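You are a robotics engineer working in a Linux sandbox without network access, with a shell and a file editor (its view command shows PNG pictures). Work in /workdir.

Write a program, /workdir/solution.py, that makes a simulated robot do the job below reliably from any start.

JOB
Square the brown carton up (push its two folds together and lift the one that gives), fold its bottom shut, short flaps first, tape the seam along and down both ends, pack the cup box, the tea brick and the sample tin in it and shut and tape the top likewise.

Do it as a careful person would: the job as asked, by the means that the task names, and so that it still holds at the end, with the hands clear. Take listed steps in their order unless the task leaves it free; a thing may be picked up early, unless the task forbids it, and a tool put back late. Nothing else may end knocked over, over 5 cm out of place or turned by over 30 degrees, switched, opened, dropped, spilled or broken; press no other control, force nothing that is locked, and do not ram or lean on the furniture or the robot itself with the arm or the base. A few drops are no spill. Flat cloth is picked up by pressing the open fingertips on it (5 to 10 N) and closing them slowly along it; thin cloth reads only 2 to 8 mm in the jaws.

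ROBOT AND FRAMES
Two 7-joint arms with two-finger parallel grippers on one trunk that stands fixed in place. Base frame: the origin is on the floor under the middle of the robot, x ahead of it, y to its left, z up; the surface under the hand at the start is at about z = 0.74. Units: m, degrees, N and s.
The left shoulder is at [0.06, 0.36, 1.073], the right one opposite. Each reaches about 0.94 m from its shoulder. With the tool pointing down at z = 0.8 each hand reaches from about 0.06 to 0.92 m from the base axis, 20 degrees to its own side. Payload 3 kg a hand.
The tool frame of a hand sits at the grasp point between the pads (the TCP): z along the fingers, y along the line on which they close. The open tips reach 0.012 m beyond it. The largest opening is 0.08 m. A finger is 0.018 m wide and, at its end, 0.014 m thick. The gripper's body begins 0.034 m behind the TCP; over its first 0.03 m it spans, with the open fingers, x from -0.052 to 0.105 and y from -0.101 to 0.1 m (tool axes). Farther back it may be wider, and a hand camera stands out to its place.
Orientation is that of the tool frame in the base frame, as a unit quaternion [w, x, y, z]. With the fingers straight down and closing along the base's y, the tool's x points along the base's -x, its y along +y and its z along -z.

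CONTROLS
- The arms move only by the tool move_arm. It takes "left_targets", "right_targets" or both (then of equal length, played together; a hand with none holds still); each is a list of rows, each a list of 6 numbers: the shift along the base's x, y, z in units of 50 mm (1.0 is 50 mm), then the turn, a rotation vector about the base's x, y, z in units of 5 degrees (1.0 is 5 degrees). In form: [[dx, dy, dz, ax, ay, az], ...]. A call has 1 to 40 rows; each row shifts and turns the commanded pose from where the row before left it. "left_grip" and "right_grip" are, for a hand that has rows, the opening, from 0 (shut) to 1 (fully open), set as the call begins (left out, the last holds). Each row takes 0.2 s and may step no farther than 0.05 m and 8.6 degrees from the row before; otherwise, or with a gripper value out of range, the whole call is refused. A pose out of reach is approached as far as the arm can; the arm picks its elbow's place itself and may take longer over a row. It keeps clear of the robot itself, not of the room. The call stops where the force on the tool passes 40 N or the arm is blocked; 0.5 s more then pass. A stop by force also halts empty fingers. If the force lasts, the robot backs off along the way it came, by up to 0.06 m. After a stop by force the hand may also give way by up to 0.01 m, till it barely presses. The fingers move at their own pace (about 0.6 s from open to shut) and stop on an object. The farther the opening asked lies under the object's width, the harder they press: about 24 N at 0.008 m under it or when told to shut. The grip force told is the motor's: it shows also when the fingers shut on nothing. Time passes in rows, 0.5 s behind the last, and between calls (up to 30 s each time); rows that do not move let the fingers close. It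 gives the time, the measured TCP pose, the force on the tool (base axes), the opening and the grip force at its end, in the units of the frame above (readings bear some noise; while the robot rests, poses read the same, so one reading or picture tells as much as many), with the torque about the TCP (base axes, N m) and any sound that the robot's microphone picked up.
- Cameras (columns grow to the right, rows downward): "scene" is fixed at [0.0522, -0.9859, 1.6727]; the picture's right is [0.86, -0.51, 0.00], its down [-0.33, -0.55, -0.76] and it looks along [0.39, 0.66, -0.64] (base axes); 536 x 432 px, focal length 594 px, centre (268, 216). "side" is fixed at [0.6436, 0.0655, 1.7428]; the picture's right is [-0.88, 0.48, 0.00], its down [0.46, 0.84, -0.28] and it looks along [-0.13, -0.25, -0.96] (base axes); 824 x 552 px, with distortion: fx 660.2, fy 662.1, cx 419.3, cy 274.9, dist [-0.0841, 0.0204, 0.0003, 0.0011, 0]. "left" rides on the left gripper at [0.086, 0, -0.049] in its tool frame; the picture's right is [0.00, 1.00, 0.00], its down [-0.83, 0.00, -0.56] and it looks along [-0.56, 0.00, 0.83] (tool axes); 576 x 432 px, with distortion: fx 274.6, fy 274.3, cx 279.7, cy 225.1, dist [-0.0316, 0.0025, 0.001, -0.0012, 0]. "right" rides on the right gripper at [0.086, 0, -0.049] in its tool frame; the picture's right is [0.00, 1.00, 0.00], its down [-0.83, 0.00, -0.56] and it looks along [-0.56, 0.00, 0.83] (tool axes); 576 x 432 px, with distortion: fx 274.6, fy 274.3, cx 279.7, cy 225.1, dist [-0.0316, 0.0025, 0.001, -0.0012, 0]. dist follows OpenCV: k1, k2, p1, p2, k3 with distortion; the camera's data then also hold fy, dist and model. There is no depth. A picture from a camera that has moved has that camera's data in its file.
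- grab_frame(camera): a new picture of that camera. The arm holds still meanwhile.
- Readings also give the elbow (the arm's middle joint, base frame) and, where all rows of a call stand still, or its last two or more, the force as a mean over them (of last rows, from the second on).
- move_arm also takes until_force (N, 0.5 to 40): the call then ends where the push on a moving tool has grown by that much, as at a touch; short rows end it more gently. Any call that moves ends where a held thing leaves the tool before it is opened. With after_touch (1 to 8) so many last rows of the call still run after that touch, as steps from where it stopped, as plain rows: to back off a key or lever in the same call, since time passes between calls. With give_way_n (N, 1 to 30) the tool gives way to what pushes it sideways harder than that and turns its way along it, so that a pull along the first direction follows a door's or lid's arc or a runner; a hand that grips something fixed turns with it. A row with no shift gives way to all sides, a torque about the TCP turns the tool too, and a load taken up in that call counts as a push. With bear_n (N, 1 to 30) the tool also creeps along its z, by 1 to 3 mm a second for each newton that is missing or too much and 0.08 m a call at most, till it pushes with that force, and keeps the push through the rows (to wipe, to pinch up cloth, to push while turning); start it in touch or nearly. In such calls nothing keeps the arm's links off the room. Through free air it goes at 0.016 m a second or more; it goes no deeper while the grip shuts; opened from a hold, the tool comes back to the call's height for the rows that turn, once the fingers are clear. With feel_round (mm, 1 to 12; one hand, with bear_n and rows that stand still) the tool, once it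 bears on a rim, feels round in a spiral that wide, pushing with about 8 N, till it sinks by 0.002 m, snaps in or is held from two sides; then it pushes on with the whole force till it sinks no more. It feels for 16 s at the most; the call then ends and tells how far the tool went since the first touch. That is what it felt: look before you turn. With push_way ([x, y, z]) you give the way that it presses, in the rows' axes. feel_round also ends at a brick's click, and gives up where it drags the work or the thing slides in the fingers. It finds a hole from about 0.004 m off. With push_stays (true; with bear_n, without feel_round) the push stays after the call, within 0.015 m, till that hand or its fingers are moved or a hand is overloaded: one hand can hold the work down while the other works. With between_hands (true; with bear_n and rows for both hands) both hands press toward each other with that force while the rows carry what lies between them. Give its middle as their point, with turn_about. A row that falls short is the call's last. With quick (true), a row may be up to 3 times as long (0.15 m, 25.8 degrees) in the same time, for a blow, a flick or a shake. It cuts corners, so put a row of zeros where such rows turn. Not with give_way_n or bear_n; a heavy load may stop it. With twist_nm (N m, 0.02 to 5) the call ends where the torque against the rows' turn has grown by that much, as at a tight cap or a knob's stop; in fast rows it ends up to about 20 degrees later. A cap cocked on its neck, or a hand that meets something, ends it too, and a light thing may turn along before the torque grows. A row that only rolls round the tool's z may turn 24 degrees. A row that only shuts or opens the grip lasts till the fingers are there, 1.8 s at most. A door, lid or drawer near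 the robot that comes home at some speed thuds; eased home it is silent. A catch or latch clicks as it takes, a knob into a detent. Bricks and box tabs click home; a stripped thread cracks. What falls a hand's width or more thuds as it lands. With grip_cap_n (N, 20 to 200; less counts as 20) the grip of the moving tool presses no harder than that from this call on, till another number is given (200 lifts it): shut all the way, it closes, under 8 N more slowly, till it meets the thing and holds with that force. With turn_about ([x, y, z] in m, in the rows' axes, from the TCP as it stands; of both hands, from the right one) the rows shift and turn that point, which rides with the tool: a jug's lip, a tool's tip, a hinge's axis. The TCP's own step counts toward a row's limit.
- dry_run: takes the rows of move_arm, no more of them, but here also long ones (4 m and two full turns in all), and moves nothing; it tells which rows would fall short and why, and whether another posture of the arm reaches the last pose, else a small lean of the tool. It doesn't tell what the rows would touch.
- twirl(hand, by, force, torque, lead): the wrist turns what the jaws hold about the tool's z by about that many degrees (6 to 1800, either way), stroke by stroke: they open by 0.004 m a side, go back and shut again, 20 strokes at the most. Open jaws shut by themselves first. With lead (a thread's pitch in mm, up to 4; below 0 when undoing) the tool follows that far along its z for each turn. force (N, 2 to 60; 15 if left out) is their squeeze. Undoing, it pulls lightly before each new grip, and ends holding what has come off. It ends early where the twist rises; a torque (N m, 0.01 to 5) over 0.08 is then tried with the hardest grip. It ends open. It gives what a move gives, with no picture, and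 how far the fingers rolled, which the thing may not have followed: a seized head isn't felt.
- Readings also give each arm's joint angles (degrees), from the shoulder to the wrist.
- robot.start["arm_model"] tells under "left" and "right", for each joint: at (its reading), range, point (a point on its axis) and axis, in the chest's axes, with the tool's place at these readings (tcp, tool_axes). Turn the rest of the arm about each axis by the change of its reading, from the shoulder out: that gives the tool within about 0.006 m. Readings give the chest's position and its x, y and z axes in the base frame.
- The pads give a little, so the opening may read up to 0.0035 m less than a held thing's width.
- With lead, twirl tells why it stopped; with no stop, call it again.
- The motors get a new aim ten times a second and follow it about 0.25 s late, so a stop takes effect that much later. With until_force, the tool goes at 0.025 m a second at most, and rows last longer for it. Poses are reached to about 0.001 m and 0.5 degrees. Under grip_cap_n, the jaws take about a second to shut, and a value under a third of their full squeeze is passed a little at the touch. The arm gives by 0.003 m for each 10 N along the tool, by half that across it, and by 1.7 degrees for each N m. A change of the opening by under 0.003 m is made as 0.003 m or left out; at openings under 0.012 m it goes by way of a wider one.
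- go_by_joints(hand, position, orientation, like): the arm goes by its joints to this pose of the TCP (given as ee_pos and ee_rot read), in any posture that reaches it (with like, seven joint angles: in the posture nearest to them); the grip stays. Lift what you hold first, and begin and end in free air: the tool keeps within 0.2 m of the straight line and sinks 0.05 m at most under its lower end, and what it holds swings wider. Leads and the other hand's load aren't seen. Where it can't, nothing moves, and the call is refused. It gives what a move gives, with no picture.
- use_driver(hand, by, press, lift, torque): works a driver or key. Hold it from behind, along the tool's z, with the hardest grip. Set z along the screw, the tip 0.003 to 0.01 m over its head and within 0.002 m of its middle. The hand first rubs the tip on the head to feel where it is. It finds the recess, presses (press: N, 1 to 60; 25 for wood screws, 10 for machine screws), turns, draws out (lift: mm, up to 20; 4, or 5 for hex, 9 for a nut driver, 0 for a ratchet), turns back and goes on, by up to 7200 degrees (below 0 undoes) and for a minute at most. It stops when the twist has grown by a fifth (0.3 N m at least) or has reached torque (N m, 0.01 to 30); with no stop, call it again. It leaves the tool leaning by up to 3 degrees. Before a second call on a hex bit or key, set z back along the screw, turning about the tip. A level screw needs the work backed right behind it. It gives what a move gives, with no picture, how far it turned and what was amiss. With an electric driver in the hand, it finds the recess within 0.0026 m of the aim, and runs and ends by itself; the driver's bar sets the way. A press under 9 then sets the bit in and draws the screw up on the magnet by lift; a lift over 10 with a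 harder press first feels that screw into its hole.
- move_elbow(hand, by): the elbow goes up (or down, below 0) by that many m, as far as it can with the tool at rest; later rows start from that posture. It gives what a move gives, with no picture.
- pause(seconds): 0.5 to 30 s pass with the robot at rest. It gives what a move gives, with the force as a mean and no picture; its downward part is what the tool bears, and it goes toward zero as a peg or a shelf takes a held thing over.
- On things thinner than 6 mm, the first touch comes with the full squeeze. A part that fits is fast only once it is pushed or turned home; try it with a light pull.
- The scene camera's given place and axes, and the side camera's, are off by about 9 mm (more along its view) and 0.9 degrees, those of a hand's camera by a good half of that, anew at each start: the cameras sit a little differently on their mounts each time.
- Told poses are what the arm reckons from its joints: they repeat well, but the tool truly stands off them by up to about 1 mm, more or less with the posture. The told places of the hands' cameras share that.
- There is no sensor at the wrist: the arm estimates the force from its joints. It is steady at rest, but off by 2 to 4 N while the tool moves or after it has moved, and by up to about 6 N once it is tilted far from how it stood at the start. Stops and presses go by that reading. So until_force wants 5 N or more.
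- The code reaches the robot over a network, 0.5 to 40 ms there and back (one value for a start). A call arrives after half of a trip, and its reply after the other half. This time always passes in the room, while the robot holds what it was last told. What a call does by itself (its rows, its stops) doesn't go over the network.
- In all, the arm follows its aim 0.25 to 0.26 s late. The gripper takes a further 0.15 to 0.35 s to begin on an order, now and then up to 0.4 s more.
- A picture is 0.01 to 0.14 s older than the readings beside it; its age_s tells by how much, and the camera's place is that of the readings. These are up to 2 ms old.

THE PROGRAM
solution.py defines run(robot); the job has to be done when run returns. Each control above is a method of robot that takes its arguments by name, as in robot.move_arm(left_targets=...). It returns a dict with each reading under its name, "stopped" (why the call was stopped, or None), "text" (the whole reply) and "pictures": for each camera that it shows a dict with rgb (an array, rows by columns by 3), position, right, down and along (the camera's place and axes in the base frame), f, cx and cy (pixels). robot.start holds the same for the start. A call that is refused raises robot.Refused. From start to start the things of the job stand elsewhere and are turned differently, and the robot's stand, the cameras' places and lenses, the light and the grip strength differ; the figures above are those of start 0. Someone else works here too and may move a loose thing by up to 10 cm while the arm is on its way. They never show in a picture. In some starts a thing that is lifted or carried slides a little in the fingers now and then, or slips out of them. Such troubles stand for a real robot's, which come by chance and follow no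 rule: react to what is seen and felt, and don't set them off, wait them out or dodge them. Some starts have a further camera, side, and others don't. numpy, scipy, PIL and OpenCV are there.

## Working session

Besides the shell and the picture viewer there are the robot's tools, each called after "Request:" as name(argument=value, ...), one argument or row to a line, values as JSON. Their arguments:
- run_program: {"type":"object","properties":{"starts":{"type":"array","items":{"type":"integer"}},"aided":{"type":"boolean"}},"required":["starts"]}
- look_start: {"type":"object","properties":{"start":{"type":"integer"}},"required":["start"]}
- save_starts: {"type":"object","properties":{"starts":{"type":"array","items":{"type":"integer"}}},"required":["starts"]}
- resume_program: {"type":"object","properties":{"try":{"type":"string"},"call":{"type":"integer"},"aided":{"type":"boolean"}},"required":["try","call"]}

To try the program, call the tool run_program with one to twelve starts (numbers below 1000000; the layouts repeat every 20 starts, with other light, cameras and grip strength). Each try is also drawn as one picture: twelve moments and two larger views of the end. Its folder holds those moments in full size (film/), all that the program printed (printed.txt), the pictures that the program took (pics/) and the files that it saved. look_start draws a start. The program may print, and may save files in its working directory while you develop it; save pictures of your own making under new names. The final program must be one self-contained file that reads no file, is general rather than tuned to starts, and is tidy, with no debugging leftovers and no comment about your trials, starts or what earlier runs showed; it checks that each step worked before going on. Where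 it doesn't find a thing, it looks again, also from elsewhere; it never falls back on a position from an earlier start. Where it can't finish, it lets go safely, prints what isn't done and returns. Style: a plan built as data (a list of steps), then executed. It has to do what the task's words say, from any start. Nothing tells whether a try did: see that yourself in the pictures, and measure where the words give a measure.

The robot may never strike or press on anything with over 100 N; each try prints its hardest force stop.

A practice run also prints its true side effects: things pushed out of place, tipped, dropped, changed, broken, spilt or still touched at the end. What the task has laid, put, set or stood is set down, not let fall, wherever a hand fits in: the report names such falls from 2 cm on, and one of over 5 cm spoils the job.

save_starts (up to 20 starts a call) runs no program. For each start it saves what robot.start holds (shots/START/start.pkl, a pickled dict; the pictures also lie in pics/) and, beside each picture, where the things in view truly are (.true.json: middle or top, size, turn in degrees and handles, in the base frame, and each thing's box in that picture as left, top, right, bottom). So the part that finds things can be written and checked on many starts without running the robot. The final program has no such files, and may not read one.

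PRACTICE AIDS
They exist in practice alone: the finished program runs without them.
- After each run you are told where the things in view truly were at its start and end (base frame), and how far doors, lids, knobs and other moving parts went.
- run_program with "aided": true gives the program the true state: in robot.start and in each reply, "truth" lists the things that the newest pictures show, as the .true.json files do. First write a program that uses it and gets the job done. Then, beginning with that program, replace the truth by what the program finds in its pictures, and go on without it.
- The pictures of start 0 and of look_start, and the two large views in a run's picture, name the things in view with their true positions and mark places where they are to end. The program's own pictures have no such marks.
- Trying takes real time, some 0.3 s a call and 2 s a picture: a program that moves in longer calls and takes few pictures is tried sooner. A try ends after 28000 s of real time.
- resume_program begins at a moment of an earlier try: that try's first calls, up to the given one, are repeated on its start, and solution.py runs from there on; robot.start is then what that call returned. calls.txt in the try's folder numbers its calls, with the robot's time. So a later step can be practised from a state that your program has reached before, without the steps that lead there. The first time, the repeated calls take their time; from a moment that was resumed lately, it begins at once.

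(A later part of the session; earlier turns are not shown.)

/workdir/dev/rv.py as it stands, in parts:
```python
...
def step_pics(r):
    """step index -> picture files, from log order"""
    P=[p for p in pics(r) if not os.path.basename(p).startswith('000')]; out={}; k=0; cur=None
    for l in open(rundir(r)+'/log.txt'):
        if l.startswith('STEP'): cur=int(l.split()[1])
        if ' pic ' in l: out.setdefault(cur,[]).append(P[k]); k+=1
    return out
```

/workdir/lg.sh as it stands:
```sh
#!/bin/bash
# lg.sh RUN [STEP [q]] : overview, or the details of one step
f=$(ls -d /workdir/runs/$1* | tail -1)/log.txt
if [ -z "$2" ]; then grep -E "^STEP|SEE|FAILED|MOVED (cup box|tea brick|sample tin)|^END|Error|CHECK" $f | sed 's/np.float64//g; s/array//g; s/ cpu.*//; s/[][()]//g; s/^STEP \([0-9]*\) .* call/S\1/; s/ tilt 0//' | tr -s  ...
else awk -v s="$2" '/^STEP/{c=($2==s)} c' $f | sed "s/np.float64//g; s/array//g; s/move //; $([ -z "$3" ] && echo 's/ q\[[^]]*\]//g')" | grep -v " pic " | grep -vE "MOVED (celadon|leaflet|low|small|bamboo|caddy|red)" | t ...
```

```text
truly, at the start (base frame, m): brown carton middle [0.513, -0.226, 0.742], turned -171.0 degrees; cup box middle [0.471, 0.122, 0.762], turned -135.0 degrees; brown carton inside top [0.504, -0.177, 0.813], turned -171.0 degrees; tea brick middle [0.636, 0.083, 0.753], turned 57.0 degrees; sample tin middle [0.515, -0.01, 0.762], turned -36.0 degrees; brown carton left top flap middle [0.556, -0.307, 0.748], turned to 0.0 degrees (shut 90.0, open 0.0); brown carton front top flap middle [0.527, -0.316, 0.742], turned to 0.0 degrees (shut 90.0, open 0.0); brown carton left wall middle [0.542, -0.221, 0.748], turned to 2.0 degrees (shut 90.0, open 0.0); leaflet middle [0.804, -0.325, 0.873], turned -90.0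 degrees; brown carton left bottom flap middle [0.528, -0.134, 0.748], turned to 0.0 degrees (shut 90.0, open 0.0); brown carton front bottom flap middle [0.498, -0.136, 0.742], turned to 0.0 degrees (shut 90.0, open 0.0); brown carton back top flap middle [0.389, -0.339, 0.751], turned to 0.0 degrees (shut 90.0, open 0.0); brown carton back wall middle [0.374, -0.249, 0.751], turned to 178.0 degrees (shut 90.0, open 0.0); brown carton right top flap middle [0.359, -0.34, 0.744], turned to -0.0 degrees (shut 90.0, open 0.0); red tape gun middle [0.454, -0.548, 0.769], turned 5.0 degrees; small caddy middle [0.473, 0.265, 0.765], turned 90.0 degrees
truly, at the end (base frame, m): brown carton middle [0.522, -0.098, 0.797], turned -153.0 degrees; cup box middle [0.52, -0.023, 0.769], turned -153.0 degrees; brown carton inside top [0.49, -0.034, 0.748], turned -153.0 degrees; tea brick middle [0.484, -0.04, 0.801], turned 117.0 degrees; sample tin middle [0.437, -0.063, 0.769], turned -98.0 degrees; brown carton right top flap middle [0.428, -0.064, 0.849], turned to 90.0 degrees (shut 90.0, open 0.0); brown carton left top flap middle [0.547, -0.007, 0.849], turned to 90.0 degrees (shut 90.0, open 0.0); brown carton front top flap middle [0.506, -0.066, 0.853], turned to 90.3 degrees (shut 90.0, open 0.0); brown carton back top flap middle [0.469, -0.004, 0.853], turned to 90.3 degrees (shut 90.0, open 0.0); brown carton right wall middle [0.396, -0.081, 0.797], turned to 87.9 degrees (shut 90.0, open 0.0); brown carton left wall middle [0.578, 0.011, 0.797], turned to 87.9 degrees (shut 90.0, open 0.0); brown carton back wall middle [0.453, 0.028, 0.797], turned to 92.1 degrees (shut 90.0, open 0.0); small caddy middle [0.473, 0.265, 0.765], turned 90.0 degrees; celadon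 strainer middle [0.555, 0.295, 0.752], turned 90.0 degrees; brown carton left bottom flap middle [0.547, -0.007, 0.745], turned to 89.7 degrees (shut 90.0, open 0.0); leaflet middle [0.804, 0.23, 0.873], turned -90.0 degrees
truly, parts that move: brown carton left top flap turns from 90 (shut) to 0 (open) degrees: 0 at the start, -1.6 to 144 on the way, 90 at the end; brown carton front top flap turns from 90 (shut) to 0 (open) degrees: 0 at the start, -98.1 to 90.3 on the way, 90.3 at the end; brown carton left wall turns from 90 (shut) to 0 (open) degrees: 2 at the start, 2 to 135 on the way, 87.9 at the end; brown carton left bottom flap turns from 90 (shut) to 0 (open) degrees: 0 at the start, 0 to 149.8 on the way, 89.7 at the end; brown carton front bottom flap turns from 90 (shut) to 0 (open) degrees: 0 at the start, -0.1 to 90.4 on the way, 90 at the end; brown carton back top flap turns from 90 (shut) to 0 (open) degrees: 0 at the start, -97.8 to 90.3 on the way, 90.3 at the end; brown carton back wall turns from 90 (shut) to 0 (open) degrees: 178 at the start, 45 to 178 on the way, 92.1 at the end; brown carton right top flap turns from 90 (shut) to 0 (open) degrees: -0 at the start, -4.7 to 143.5 on the way, 90 at the end
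All steps are done.

start 81: the program ran to its end; ended at 681 s after 331 calls; force stops 1, the hardest at 40 N; side effects: cup box was let fall 3 cm into its place; sample tin was let fall 2 cm into its place; picture: runs/077_start81/film.png
truly, at the start (base frame, m): brown carton middle [0.546, -0.034, 0.742], turned -115.0 degrees; cup box middle [0.459, 0.288, 0.762], turned 7.0 degrees; brown carton inside top [0.501, -0.013, 0.813], turned -115.0 degrees; tea brick middle [0.612, 0.247, 0.753], turned 105.0 degrees; sample tin middle [0.501, 0.175, 0.762], turned 63.0 degrees; small caddy middle [0.573, 0.415, 0.765], turned 90.0 degrees; clay lid rest middle [0.42, 0.425, 0.753], turned 90.0 degrees; celadon cup middle [0.495, 0.47, 0.755], turned 90.0 degrees; caddy stopper middle [0.573, 0.49, 0.751], turned 90.0 degrees; celadon strainer middle [0.655, 0.445, 0.752], turned 90.0 degrees; celadon cup middle [0.42, 0.51, 0.755], turned 90.0 degrees; celadon cup middle [0.495, 0.55, 0.755], turned 90.0 degrees; brown carton back top flap middle [0.571, -0.2, 0.751], turned to 0.0 degrees (shut 90.0, open 0.0); brown carton front top flap middle [0.629, -0.073, 0.742], turned to 0.0 degrees (shut 90.0, open 0.0); brown carton left top flap middle [0.638, -0.044, 0.748], turned to 0.0 degrees (shut 90.0, open 0.0); brown carton right top flap middle [0.554, -0.225, 0.744], turned to -0.0 degrees (shut 90.0, open 0.0)
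truly, at the end (base frame, m): brown carton middle [0.524, -0.095, 0.797], turned -153.0 degrees; cup box middle [0.517, -0.022, 0.769], turned -153.0 degrees; brown carton inside top [0.491, -0.031, 0.748], turned -153.0 degrees; tea brick middle [0.482, -0.037, 0.801], turned 117.0 degrees; sample tin middle [0.435, -0.063, 0.769], turned -31.0 degrees; brown carton left top flap middle [0.548, -0.002, 0.849], turned to 90.0 degrees (shut 90.0, open 0.0); brown carton right top flap middle [0.43, -0.062, 0.849], turned to 90.0 degrees (shut 90.0, open 0.0); brown carton back top flap middle [0.471, -0.001, 0.853], turned to 90.3 degrees (shut 90.0, open 0.0); brown carton front top flap middle [0.507, -0.063, 0.853], turned to 90.3 degrees (shut 90.0, open 0.0); brown carton left wall middle [0.58, 0.015, 0.797], turned to 88.4 degrees (shut 90.0, open 0.0); brown carton right wall middle [0.398, -0.079, 0.797], turned to 88.4 degrees (shut 90.0, open 0.0); brown carton back wall middle [0.455, 0.031, 0.797], turned to 91.6 degrees (shut 90.0, open 0.0); brown carton left bottom flap middle [0.548, -0.002, 0.745], turned to 89.7 degrees (shut 90.0, open 0.0); brown carton back bottom flap middle [0.471, -0.001, 0.742], turned to 90.0 degrees (shut 90.0, open 0.0); brown carton front bottom flap middle [0.507, -0.063, 0.742], turned to 90.0 degrees (shut 90.0, open 0.0); red tape gun middle [0.555, -0.387, 0.769], turned -10.0 degrees
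truly, parts that move: brown carton back top flap turns from 90 (shut) to 0 (open) degrees: 0 at the start, -99.3 to 90.3 on the way, 90.3 at the end; brown carton front top flap turns from 90 (shut) to 0 (open) degrees: 0 at the start, -99.1 to 90.3 on the way, 90.3 at the end; brown carton left top flap turns from 90 (shut) to 0 (open) degrees: 0 at the start, -1.5 to 144.3 on the way, 90 at the end; brown carton right top flap turns from 90 (shut) to 0 (open) degrees: -0 at the start, -3.5 to 141.2 on the way, 90 at the end; brown carton right bottom flap turns from 90 (shut) to 0 (open) degrees: -0 at the start, -0 to 149.3 on the way, 89.7 at the end; brown carton back bottom flap turns from 90 (shut) to 0 (open) degrees: 0 at the start, 0 to 90.4 on the way, 90 at the end; brown carton right wall turns from 90 (shut) to 0 (open) degrees: 2 at the start, 2 to 135 on the way, 88.4 at the end; brown carton back wall turns from 90 (shut) to 0 (open) degrees: 178 at the start, 45 to 178 on the way, 91.6 at the end
open its top wide: stopped in row 7 (right hand): the force on the tool passed its limit at 40 N (the readings are from after the stop); the commanded pose is now the measured one
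All steps are done.

start 82: the program ran to its end; ended at 765 s after 367 calls; force stops 0; side effects: cup box was let fall 3 cm into its place; sample tin was let fall 4 cm into its place; picture: runs/077_start82/film.png
truly, at the start (base frame, m): cup box middle [0.606, -0.028, 0.762], turned -166.0 degrees; brown carton inside top [0.533, -0.182, 0.813], turned -164.0 degrees; tea brick middle [0.457, -0.019, 0.753], turned -98.0 degrees; sample tin middle [0.467, 0.099, 0.762], turned 72.0 degrees; brown carton back top flap middle [0.436, -0.355, 0.751], turned to 0.0 degrees (shut 90.0, open 0.0); brown carton front top flap middle [0.571, -0.317, 0.742], turned to 0.0 degrees (shut 90.0, open 0.0); red tape gun middle [0.56, -0.545, 0.769], turned 11.0 degrees; brown carton left top flap middle [0.599, -0.306, 0.748], turned to 0.0 degrees (shut 90.0, open 0.0); brown carton back wall middle [0.411, -0.267, 0.751], turned to 178.0 degrees (shut 90.0, open 0.0); brown carton left wall middle [0.575, -0.221, 0.748], turned to 2.0 degrees (shut 90.0, open 0.0); brown carton back bottom flap middle [0.387, -0.179, 0.751], turned to 0.0 degrees (shut 90.0, open 0.0); brown carton front bottom flap middle [0.521, -0.142, 0.742], turned to 0.0 degrees (shut 90.0, open 0.0); clay lid rest middle [0.37, 0.275, 0.753], turned 90.0 degrees; brown carton left bottom flap middle [0.551, -0.137, 0.748], turned to 0.0 degrees (shut 90.0, open 0.0); small caddy middle [0.523, 0.265, 0.765], turned 90.0 degrees; leaflet middle [0.839, -0.339, 0.873], turned -88.0 degrees
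truly, at the end (base frame, m): brown carton middle [0.523, -0.097, 0.797], turned -153.0 degrees; cup box middle [0.515, -0.023, 0.769], turned -153.0 degrees; brown carton inside top [0.491, -0.033, 0.748], turned -153.0 degrees; tea brick middle [0.485, -0.035, 0.802], turned -63.0 degrees; sample tin middle [0.445, -0.07, 0.769], turned -3.0 degrees; brown carton left top flap middle [0.548, -0.004, 0.849], turned to 90.0 degrees (shut 90.0, open 0.0); brown carton right top flap middle [0.43, -0.063, 0.849], turned to 90.0 degrees (shut 90.0, open 0.0); brown carton back top flap middle [0.471, -0.002, 0.853], turned to 90.3 degrees (shut 90.0, open 0.0); brown carton front top flap middle [0.507, -0.065, 0.853], turned to 90.3 degrees (shut 90.0, open 0.0); brown carton left wall middle [0.579, 0.013, 0.797], turned to 88.4 degrees (shut 90.0, open 0.0); brown carton right wall middle [0.398, -0.08, 0.797], turned to 88.4 degrees (shut 90.0, open 0.0); brown carton back wall middle [0.454, 0.029, 0.797], turned to 91.6 degrees (shut 90.0, open 0.0); small caddy middle [0.523, 0.265, 0.765], turned 90.0 degrees; brown carton left bottom flap middle [0.548, -0.004, 0.745], turned to 89.7 degrees (shut 90.0, open 0.0); celadon strainer middle [0.605, 0.295, 0.752], turned 90.0 degrees; brown carton back bottom flap middle [0.471, -0.002, 0.742], turned to 90.0 degrees (shut 90.0, open 0.0)
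truly, parts that move: brown carton back top flap turns from 90 (shut) to 0 (open) degrees: 0 at the start, -98.4 to 90.3 on the way, 90.3 at the end; brown carton front top flap turns from 90 (shut) to 0 (open) degrees: 0 at the start, -97.8 to 90.3 on the way, 90.3 at the end; brown carton left top flap turns from 90 (shut) to 0 (open) degrees: 0 at the start, -1.5 to 144.2 on the way, 90 at the end; brown carton back wall turns from 90 (shut) to 0 (open) degrees: 178 at the start, 45 to 178 on the way, 91.6 at the end; brown carton left wall turns from 90 (shut) to 0 (open) degrees: 2 at the start, 2 to 135 on the way, 88.4 at the end; brown carton back bottom flap turns from 90 (shut) to 0 (open) degrees: 0 at the start, -0.7 to 90.4 on the way, 90 at the end; brown carton front bottom flap turns from 90 (shut) to 0 (open) degrees: 0 at the start, 0 to 90.4 on the way, 90 at the end; brown carton left bottom flap turns from 90 (shut) to 0 (open) degrees: 0 at the start, 0 to 149.3 on the way, 89.7 at the end
make room for the carton: the tea brick is not where it was seen
tape the top: the tape gun slipped out of the fingers
All steps are done.

start 83: the program ran to its end; ended at 833 s after 437 calls; force stops 0; side effects: cup box was let fall 4 cm into its place; sample tin was let fall 3 cm into its place; picture: runs/077_start83/film.png
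truly, at the start (base frame, m): brown carton middle [0.537, 0.001, 0.742], turned -110.0 degrees; cup box middle [0.384, 0.186, 0.762], turned 69.0 degrees; brown carton inside top [0.491, 0.018, 0.813], turned -110.0 degrees; tea brick middle [0.489, 0.195, 0.753], turned -63.0 degrees; sample tin middle [0.638, 0.195, 0.762], turned 50.0 degrees; brown carton back top flap middle [0.575, -0.162, 0.751], turned to 0.0 degrees (shut 90.0, open 0.0); small caddy middle [0.523, 0.415, 0.765], turned 90.0 degrees; brown carton back wall middle [0.489, -0.13, 0.751], turned to 178.0 degrees (shut 90.0, open 0.0); celadon strainer middle [0.605, 0.445, 0.752], turned 90.0 degrees; brown carton front top flap middle [0.623, -0.031, 0.742], turned to 0.0 degrees (shut 90.0, open 0.0); brown carton right wall middle [0.479, -0.159, 0.744], turned to 2.0 degrees (shut 90.0, open 0.0); caddy stopper middle [0.523, 0.49, 0.751], turned 90.0 degrees; brown carton left top flap middle [0.63, -0.001, 0.748], turned to 0.0 degrees (shut 90.0, open 0.0); leaflet middle [0.829, -0.107, 0.873], turned -102.0 degrees; celadon cup middle [0.445, 0.47, 0.755], turned 90.0 degrees; brown carton left wall middle [0.548, 0.029, 0.748], turned to 2.0 degrees (shut 90.0, open 0.0)
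truly, at the end (base frame, m): brown carton middle [0.522, -0.087, 0.797], turned -153.0 degrees; cup box middle [0.518, -0.011, 0.769], turned 27.0 degrees; brown carton inside top [0.49, -0.023, 0.748], turned -153.0 degrees; tea brick middle [0.482, -0.025, 0.801], turned -63.0 degrees; sample tin middle [0.436, -0.049, 0.769], turned -14.0 degrees; brown carton right top flap middle [0.429, -0.053, 0.849], turned to 90.0 degrees (shut 90.0, open 0.0); brown carton left top flap middle [0.548, 0.006, 0.849], turned to 90.0 degrees (shut 90.0, open 0.0); brown carton front top flap middle [0.506, -0.055, 0.853], turned to 90.3 degrees (shut 90.0, open 0.0); brown carton back top flap middle [0.471, 0.008, 0.853], turned to 90.3 degrees (shut 90.0, open 0.0); brown carton right wall middle [0.398, -0.07, 0.797], turned to 88.7 degrees (shut 90.0, open 0.0); brown carton left wall middle [0.579, 0.023, 0.797], turned to 88.7 degrees (shut 90.0, open 0.0); brown carton back wall middle [0.454, 0.039, 0.797], turned to 91.3 degrees (shut 90.0, open 0.0); red tape gun middle [0.49, -0.32, 0.769], turned 7.0 degrees; brown carton right bottom flap middle [0.429, -0.053, 0.745], turned to 89.7 degrees (shut 90.0, open 0.0); brown carton left bottom flap middle [0.548, 0.006, 0.745], turned to 89.7 degrees (shut 90.0, open 0.0); brown carton front bottom flap middle [0.506, -0.055, 0.742], turned to 90.0 degrees (shut 90.0, open 0.0)
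truly, parts that move: brown carton back top flap turns from 90 (shut) to 0 (open) degrees: 0 at the start, -96.9 to 90.3 on the way, 90.3 at the end; brown carton back wall turns from 90 (shut) to 0 (open) degrees: 178 at the start, 45 to 178 on the way, 91.3 at the end; brown carton front top flap turns from 90 (shut) to 0 (open) degrees: 0 at the start, -97 to 90.3 on the way, 90.3 at the end; brown carton right wall turns from 90 (shut) to 0 (open) degrees: 2 at the start, 2 to 135 on the way, 88.7 at the end; brown carton left top flap turns from 90 (shut) to 0 (open) degrees: 0 at the start, -1.8 to 144.2 on the way, 90 at the end; brown carton left wall turns from 90 (shut) to 0 (open) degrees: 2 at the start, 2 to 135 on the way, 88.7 at the end; brown carton right bottom flap turns from 90 (shut) to 0 (open) degrees: -0 at the start, -0 to 149.5 on the way, 89.7 at the end; brown carton back bottom flap turns from 90 (shut) to 0 (open) degrees: 0 at the start, -0.6 to 90.4 on the way, 90 at the end
make room for the carton: the cup box slipped out of the fingers
pack the sample tin: the sample tin is not where it was seen
pack the sample tin: the sample tin is not where it was seen
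pack the sample tin: the sample tin is not where it was seen
pack the sample tin: the sample tin is not where it was seen
All steps are done.
```

```bash
cd /workdir; cp -r src dev/src_077; ./lg.sh 077_start83 | sed -n '2,5p;17,22p' | cut -c1-420; ./lg.sh 077_start83 16 | head -8;  ./lg.sh 077_start82 1 | head -12; grep layout runs/077_start83/log.txt | sed 's/np.float64//g'; python3 - <<'E'
exec(open('/workdir/dev/rv.py').read())
sp=step_pics('077_start83')
ims=[cv2.imread(sp[16][i]+'.png') for i in (0,1,3,12)]
cv2.imwrite('/workdir/tmp/t.png',np.vstack([np.hstack(ims[:2]),np.hstack(ims[2:])]))
E
```

```text
S0 0 t=0
S1 12 t=10 | SEE cup box q0.95 err 0.1 -1.5 0.3 | FAILED the cup box slipped out of the fingers | FAILED check
S1 25 t=34 | SEE cup box q0.92 err -0.2 -0.2 -0.2 | SEE tea brick q0.94 err 0.3 0.2 0.0 | SEE sample tin q0.93 err 0.5 -0.8 -51.0
S2 76 t=109 | SEE carton 0.514 -0.064 -110.3 q0.95 err 0.8, 1. , -0.3 rw=2 | SEE carton 0.505 -0.033 -95.5 q0.98 err 1.7, 0.9, 0.5 rw=2 | SEE carton 0.505 -0.029 -92.7 q0.98 err 0.7, 1.1, 0.3 rw=2
S14 254 t=474 | SEE cup box q0.89 err 1.3 -0.6 -0.2 | MOVED cup box 0.537 0.018 0.802 0.537 0.017 0.769 0.0 0 | SEE carton 0.502 0.020 -0.4 q0.88 -1. -57. -56. 2. -0. err 0.9, 0.4, 0.2 btf=-56 ftf=-56 rw=87 | CHECK blue 48.3
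S15 283 t=521 | SEE tea brick q0.95 err 1. -0.3 -0.3 | MOVED tea brick 0.503 0.021 0.809 0.498 0.021 0.802 -90.0 4 | SEE carton 0.504 0.020 -0.7 q0.90 -1. -57. -56. -1. -2. err 0.6, -0.3, 0.2 btf=-56 ftf=-56 rw=87 | CHECK lit cream 63.2
S16 300 t=553 | SEE sample tin q0.87 err 0.8 0.4 -36.8 | FAILED the sample tin is not where it was seen | SEE carton 0.504 0.020 -0.8 q0.89 -1. -57. -56. -1. -2. err 0.7, -0.3, 0.0 btf=-56 ftf=-56 rw=87 | CHECK green 0.0 | FAILED check
S16 312 t=570 | SEE sample tin q0.90 err 0.7 -0.4 -29.4 | FAILED the sample tin is not where it was seen | SEE carton 0.504 0.020 -0.8 q0.89 -2. -57. -56. -1. -2. err 0.8, -0.2, 0.0 btf=-56 ftf=-56 rw=87 | CHECK green 0.0 | FAILED check
S16 324 t=586 | SEE sample tin q0.90 err 0.7 -0.1 -31.4 | FAILED the sample tin is not where it was seen | SEE carton 0.504 0.020 -0.7 q0.89 -1. -57. -56. -1. -1. err 0.9, -0. , 0.2 btf=-56 ftf=-56 rw=87 | CHECK green 0.0 | FAILED check
S16 336 t=604 | SEE sample tin q0.92 err 0.6 0.5 -22.0 | FAILED the sample tin is not where it was seen | SEE carton 0.504 0.021 -0.7 q0.89 -1. -57. -56. -1. -2. err 0.7, 0.2, 0.1 btf=-56 ftf=-56 rw=87 | CHECK green 0.0 | FAILED check
STEP 16 pack the sample tin call 300 t=553
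 .301 557s l[0.721 0.147 1.001] F[0 2 0] g79 
 .302 559s l[0.721 0.147 0.831] F[-1 3 -1] g79 
 locate green 0.7208 0.1494 13.2 q0.87 []
 SEE sample tin q0.87 err [0.8 0.4] -36.8 tilt 0
 .304 560s l[0.722 0.148 0.831] F[-1 2 -1] g73 
 .305 562s l[0.722 0.149 0.816] F[-1 1 0] g73 row 5 (left hand): the force on the tool changed by as much 
 FAILED the sample tin is not where it was seen
STEP 1 make room for the carton call 12 t=10
 .13 18s l[ 0.604 -0.029 1. ] F[-2 1 -2] g80 
 .14 20s l[ 0.606 -0.029 0.829] F[-2 -2 -2] g80 
 locate blue 0.6045 -0.0267 193.9 q0.83 []
 SEE cup box q0.83 err [-1.5 1.3] -0.1 tilt 0
 .16 21s l[ 0.604 -0.027 0.829] F[-1 -1 -2] g72 
 .17 24s l[ 0.604 -0.026 0.769] F[-1 -1 1] g72 
 .18 26s l[ 0.604 -0.026 0.769] F[-1 -1 4] g53 
 .19 27s paus l[ 0.604 -0.026 0.769] F[-1 -1 4] g53 r[ 0.59 -0.312 1.15 ] F[ 1 -1 1] g80 
 .20 28s l[ 0.604 -0.026 0.828] F[ 1 0 -4] g53 
 .21 31s l[0.611 0.196 0.828] F[ 0 0 -4] g53 
 .22 32s l[0.611 0.196 0.791] F[ 0 0 -1] g53 
  layout [0.5  0.02 0.74] [ 0.488 -0.024  0.74 ] edge 0.30000000000000016 {'carton': ((0.513), (-0.065), -110), 'tape gun': ((0.633), (-0.358), 6), 'cup box': ((0.384), (0.186), 69), 'tea brick': ((0.489), (0.196), 116), 'sample tin': ((0.638), (0.195), 39)}
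```

View /workdir/tmp/t.png

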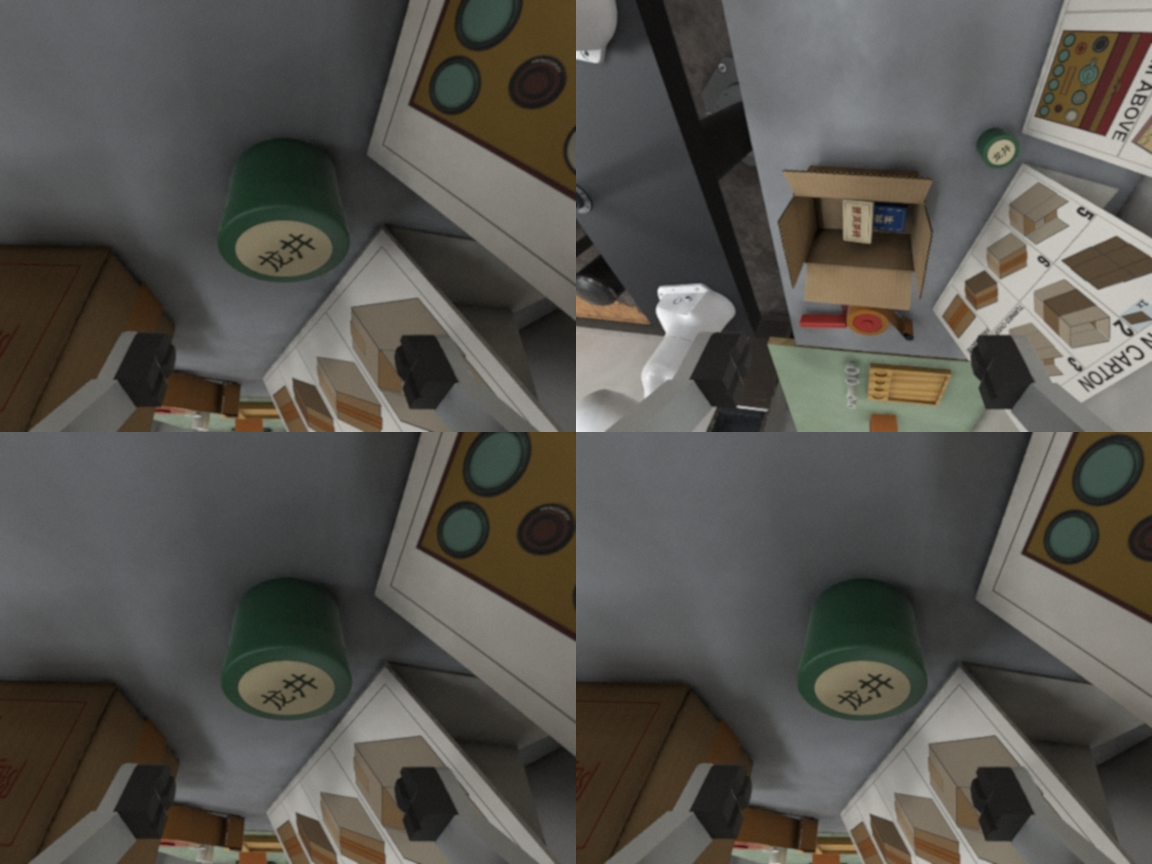

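```bash
cd /workdir && wc -l src/*.py && cat src/a_geom.py src/b_arms.py
```

```text
   75 src/a_geom.py
  151 src/b_arms.py
  172 src/c_view.py
  283 src/d_find.py
  139 src/e_layout.py
  737 src/f_steps.py
  104 src/g_main.py
 1661 total
"""Erects, packs and tapes a carton with two arms.

The job is a list of steps (PLAN, at the end of the file). Each step looks at what it is about to
touch, acts, and looks again to see that it worked. Lengths are in m, angles in degrees, forces in N.
"""
import itertools
from contextlib import suppress
from dataclasses import dataclass, field, replace
from functools import partial

import cv2
import numpy as np
from scipy import ndimage, optimize
from scipy.spatial.transform import Rotation

# ------------------------------------------------------------------------------------ geometry

X, Y, Z = np.eye(3)
HANDS = ('left', 'right')
SIDE = {'left': 1, 'right': -1}
TABLE = 0.74


def vec(*values):
    return np.array(values, float)


def sin(degrees):
    return np.sin(np.radians(degrees))


def cos(degrees):
    return np.cos(np.radians(degrees))


def unit(v):
    return np.asarray(v, float) / np.linalg.norm(v)


def heading(yaw):
    return vec(cos(yaw), sin(yaw), 0)


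def yaw_of(v):
    return float(np.degrees(np.arctan2(v[1], v[0])))


def wrap(angle, period=360):
    return (angle + period / 2) % period - period / 2


def turn(axis, degrees):
    return Rotation.from_rotvec(unit(axis) * np.radians(degrees)).as_matrix()


def at_height(p, z):
    return vec(p[0], p[1], z)


def tool(fingers, camera):
    """Orientation of a hand whose fingers point along `fingers`, with its camera toward `camera`."""
    z = unit(fingers)
    x = unit(camera - z * (camera @ z))
    return np.column_stack([x, np.cross(z, x), z])


def leaning(outward, lean):
    """Orientation of a hand that leans from the vertical toward `outward`, camera on that side."""
    return tool(-(outward * sin(lean) + Z * cos(lean)), outward)


class Failed(Exception):
    """A step could not be done."""


# ---------------------------------------------------------------------------------------- arms


class Slipped(Failed):
    """What a hand held has left it."""

    def __init__(self, name):
        super().__init__(f'the {name} slipped out of the fingers')
        self.name = name


def shoulder(hand):
    return vec(0.06, 0.36 * SIDE[hand], 1.073)


def bearing(hand, place):
    return yaw_of(place - shoulder(hand))


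def wrist_roll(hand, place, rot):
    """About what the last joint reads with a downward hand in this pose. Its range is 164 to either side of -45."""
    return wrap(SIDE[hand] * (yaw_of(-rot[:, 0]) - bearing(hand, place)) + 45) - 45


class Arms:
    """Moves the hands through poses (place, rotation matrix) and keeps the latest readings."""

    def __init__(self, robot):
        self.robot = robot
        self.reply = robot.start
        self.aim = {hand: self.pose(hand) for hand in HANDS}
        self.load = None            # (hand, name, width) of the thing that is being carried

    def pose(self, hand):
        w, *xyz = self.reply[hand + '_ee_rot']
        return vec(*self.reply[hand + '_ee_pos']), Rotation.from_quat([*xyz, w]).as_matrix()

    def force(self, hand):
        return vec(*self.reply[hand + '_wrist_force'])

    def opening(self, hand):
        return self.reply[hand + '_grip_width']

    def unwound(self, paths):
        """The paths, with a stop put first where a downward hand has to turn the way round that its wrist allows."""
        stops, widest = {}, 0
        for hand, path in paths.items():
            places, rots = zip(self.aim[hand], path[0])
            rolls = [SIDE[hand] * wrist_roll(hand, place, rot) + bearing(hand, place) for place, rot in zip(places, rots)]
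            stops[hand] = np.mean(places, axis=0), leaning(-heading(np.mean(rolls)), 0)
            widest = max(widest, np.ptp(rolls) * all(rot[2, 2] < -0.5 for rot in rots))
        return {hand: [stops[hand], *path] for hand, path in paths.items()} if widest > 150 else paths

    def rows(self, paths, step, swing):
        """The rows for move_arm that lead each hand through its poses, in step with the other."""
        rows = {hand: [] for hand in paths}
        for poses in zip(*paths.values()):
            legs = {}
            for hand, (place, rot) in zip(paths, poses):
                last_place, last_rot = self.aim[hand]
                legs[hand] = place - last_place, Rotation.from_matrix(rot @ last_rot.T).as_rotvec(degrees=True)
                self.aim[hand] = place, rot
            count = max(max(np.linalg.norm(shift) / step, np.linalg.norm(spin) / swing) for shift, spin in legs.values())
            count = max(1, int(np.ceil(count - 1e-6)))
            for hand, (shift, spin) in legs.items():
                rows[hand] += [(np.r_[shift / 0.05, spin / 5] / count).tolist()] * count
        return rows

    def move(self, paths, grip=None, step=0.04, swing=7.5, slack=0.008, **options):
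        """Moves along `paths` ({hand: poses}). Tells whether the move ended at a touch that was asked for."""
        rows = self.rows(self.unwound(paths), step, swing)
        if grip is not None:
            options.update({hand + '_grip': float(np.clip(grip / 0.08, 0, 1)) for hand in paths})
        for first in range(0, max(map(len, rows.values())), 40):
            targets = {hand + '_targets': part[first:first + 40] for hand, part in rows.items()}
            self.reply = self.robot.move_arm(**targets, **options)
            if self.reply['stopped']:
                break
        stopped = self.reply['stopped'] or ''
        astray = []
        for hand in paths:
            (place, rot), (aim_place, aim_rot) = self.pose(hand), self.aim[hand]
            off = np.linalg.norm(place - aim_place) + 0.1 * Rotation.from_matrix(rot @ aim_rot.T).magnitude()
            if stopped or 'bear_n' in options:
                self.aim[hand] = place, rot
            elif off > slack + np.linalg.norm(self.force(hand)) / 1500 and np.abs(rows[hand]).max() > 1e-6:
                self.aim[hand] = place, rot
                astray.append(hand)
        if self.load and ('left the' in stopped or self.opening(self.load[0]) < self.load[2] / 2):
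            (_, name, _), self.load = self.load, None
            raise Slipped(name)
        if astray or (stopped and 'until_force' not in options):
            raise Failed(stopped or f'the {astray[0]} hand fell short of its aim')
        return bool(stopped)

    def persist(self, paths, **options):
        """Moves to one pose for each hand, and goes on when the card's jolt against a hand has stopped it."""
        for _ in range(2):
            with suppress(Failed):
                return self.move(paths, **options)
        return self.move(paths, **options)

    def feel_to(self, hand, place, rot, trouble):
        """Lowers the hand slowly to a pose that should be free, and gives up at a touch."""
        if self.go(hand, place, rot, step=0.005, until_force=12):
            raise Failed(trouble)

    def both(self, pose_of, waypoints, **options):
        """Moves both hands; pose_of(side, *waypoint) is a hand's pose, with side 1 left and -1 right."""
        return self.move({hand: [pose_of(SIDE[hand], *point) for point in waypoints] for hand in HANDS}, **options)

    def go(self, hand, place, rot=None, **options):
        return self.move({hand: [(place, self.aim[hand][1] if rot is None else rot)]}, **options)

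    def shift(self, hand, offset, **options):
        return self.go(hand, self.aim[hand][0] + offset, **options)

    def grip(self, hand, opening):
        self.move({hand: [self.aim[hand]] * 3}, grip=opening)

    def grasp(self, hand, name, width):
        self.grip(hand, 0)
        self.wait(0.5)
        if abs(self.opening(hand) - width) > 0.002 + width / 10:
            raise Failed(f'the {name} is not in the fingers')
        self.load = hand, name, width

    def let_go(self, gap=0.012):
        (hand, _, width), self.load = self.load, None
        self.grip(hand, width + gap)

    def wait(self, seconds):
        self.reply = self.robot.pause(seconds=seconds)

    def relax(self, hand):
        """Brings the elbow back upright, if it has wandered, with the hand staying where it is."""
        joints = self.reply[hand + '_joint angles']
        if np.linalg.norm(self.pose(hand)[0] - self.aim[hand][0]) > 0.0025:
            self.aim[hand] = self.pose(hand)
        if abs(joints[2]) < 15 and abs(joints[4]) < 45:
            return
        place, rot = self.aim[hand]
        x, y, z, w = Rotation.from_matrix(rot).as_quat().tolist()
        upright = [-SIDE[hand] * bearing(hand, place), 5, 0, 105, 0, 65, wrist_roll(hand, place, rot)]
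        try:
            self.reply = self.robot.go_by_joints(hand=hand, position=place.tolist(), orientation=[w, x, y, z], like=upright)
        except self.robot.Refused:
            return
        self.aim[hand] = self.pose(hand)
```

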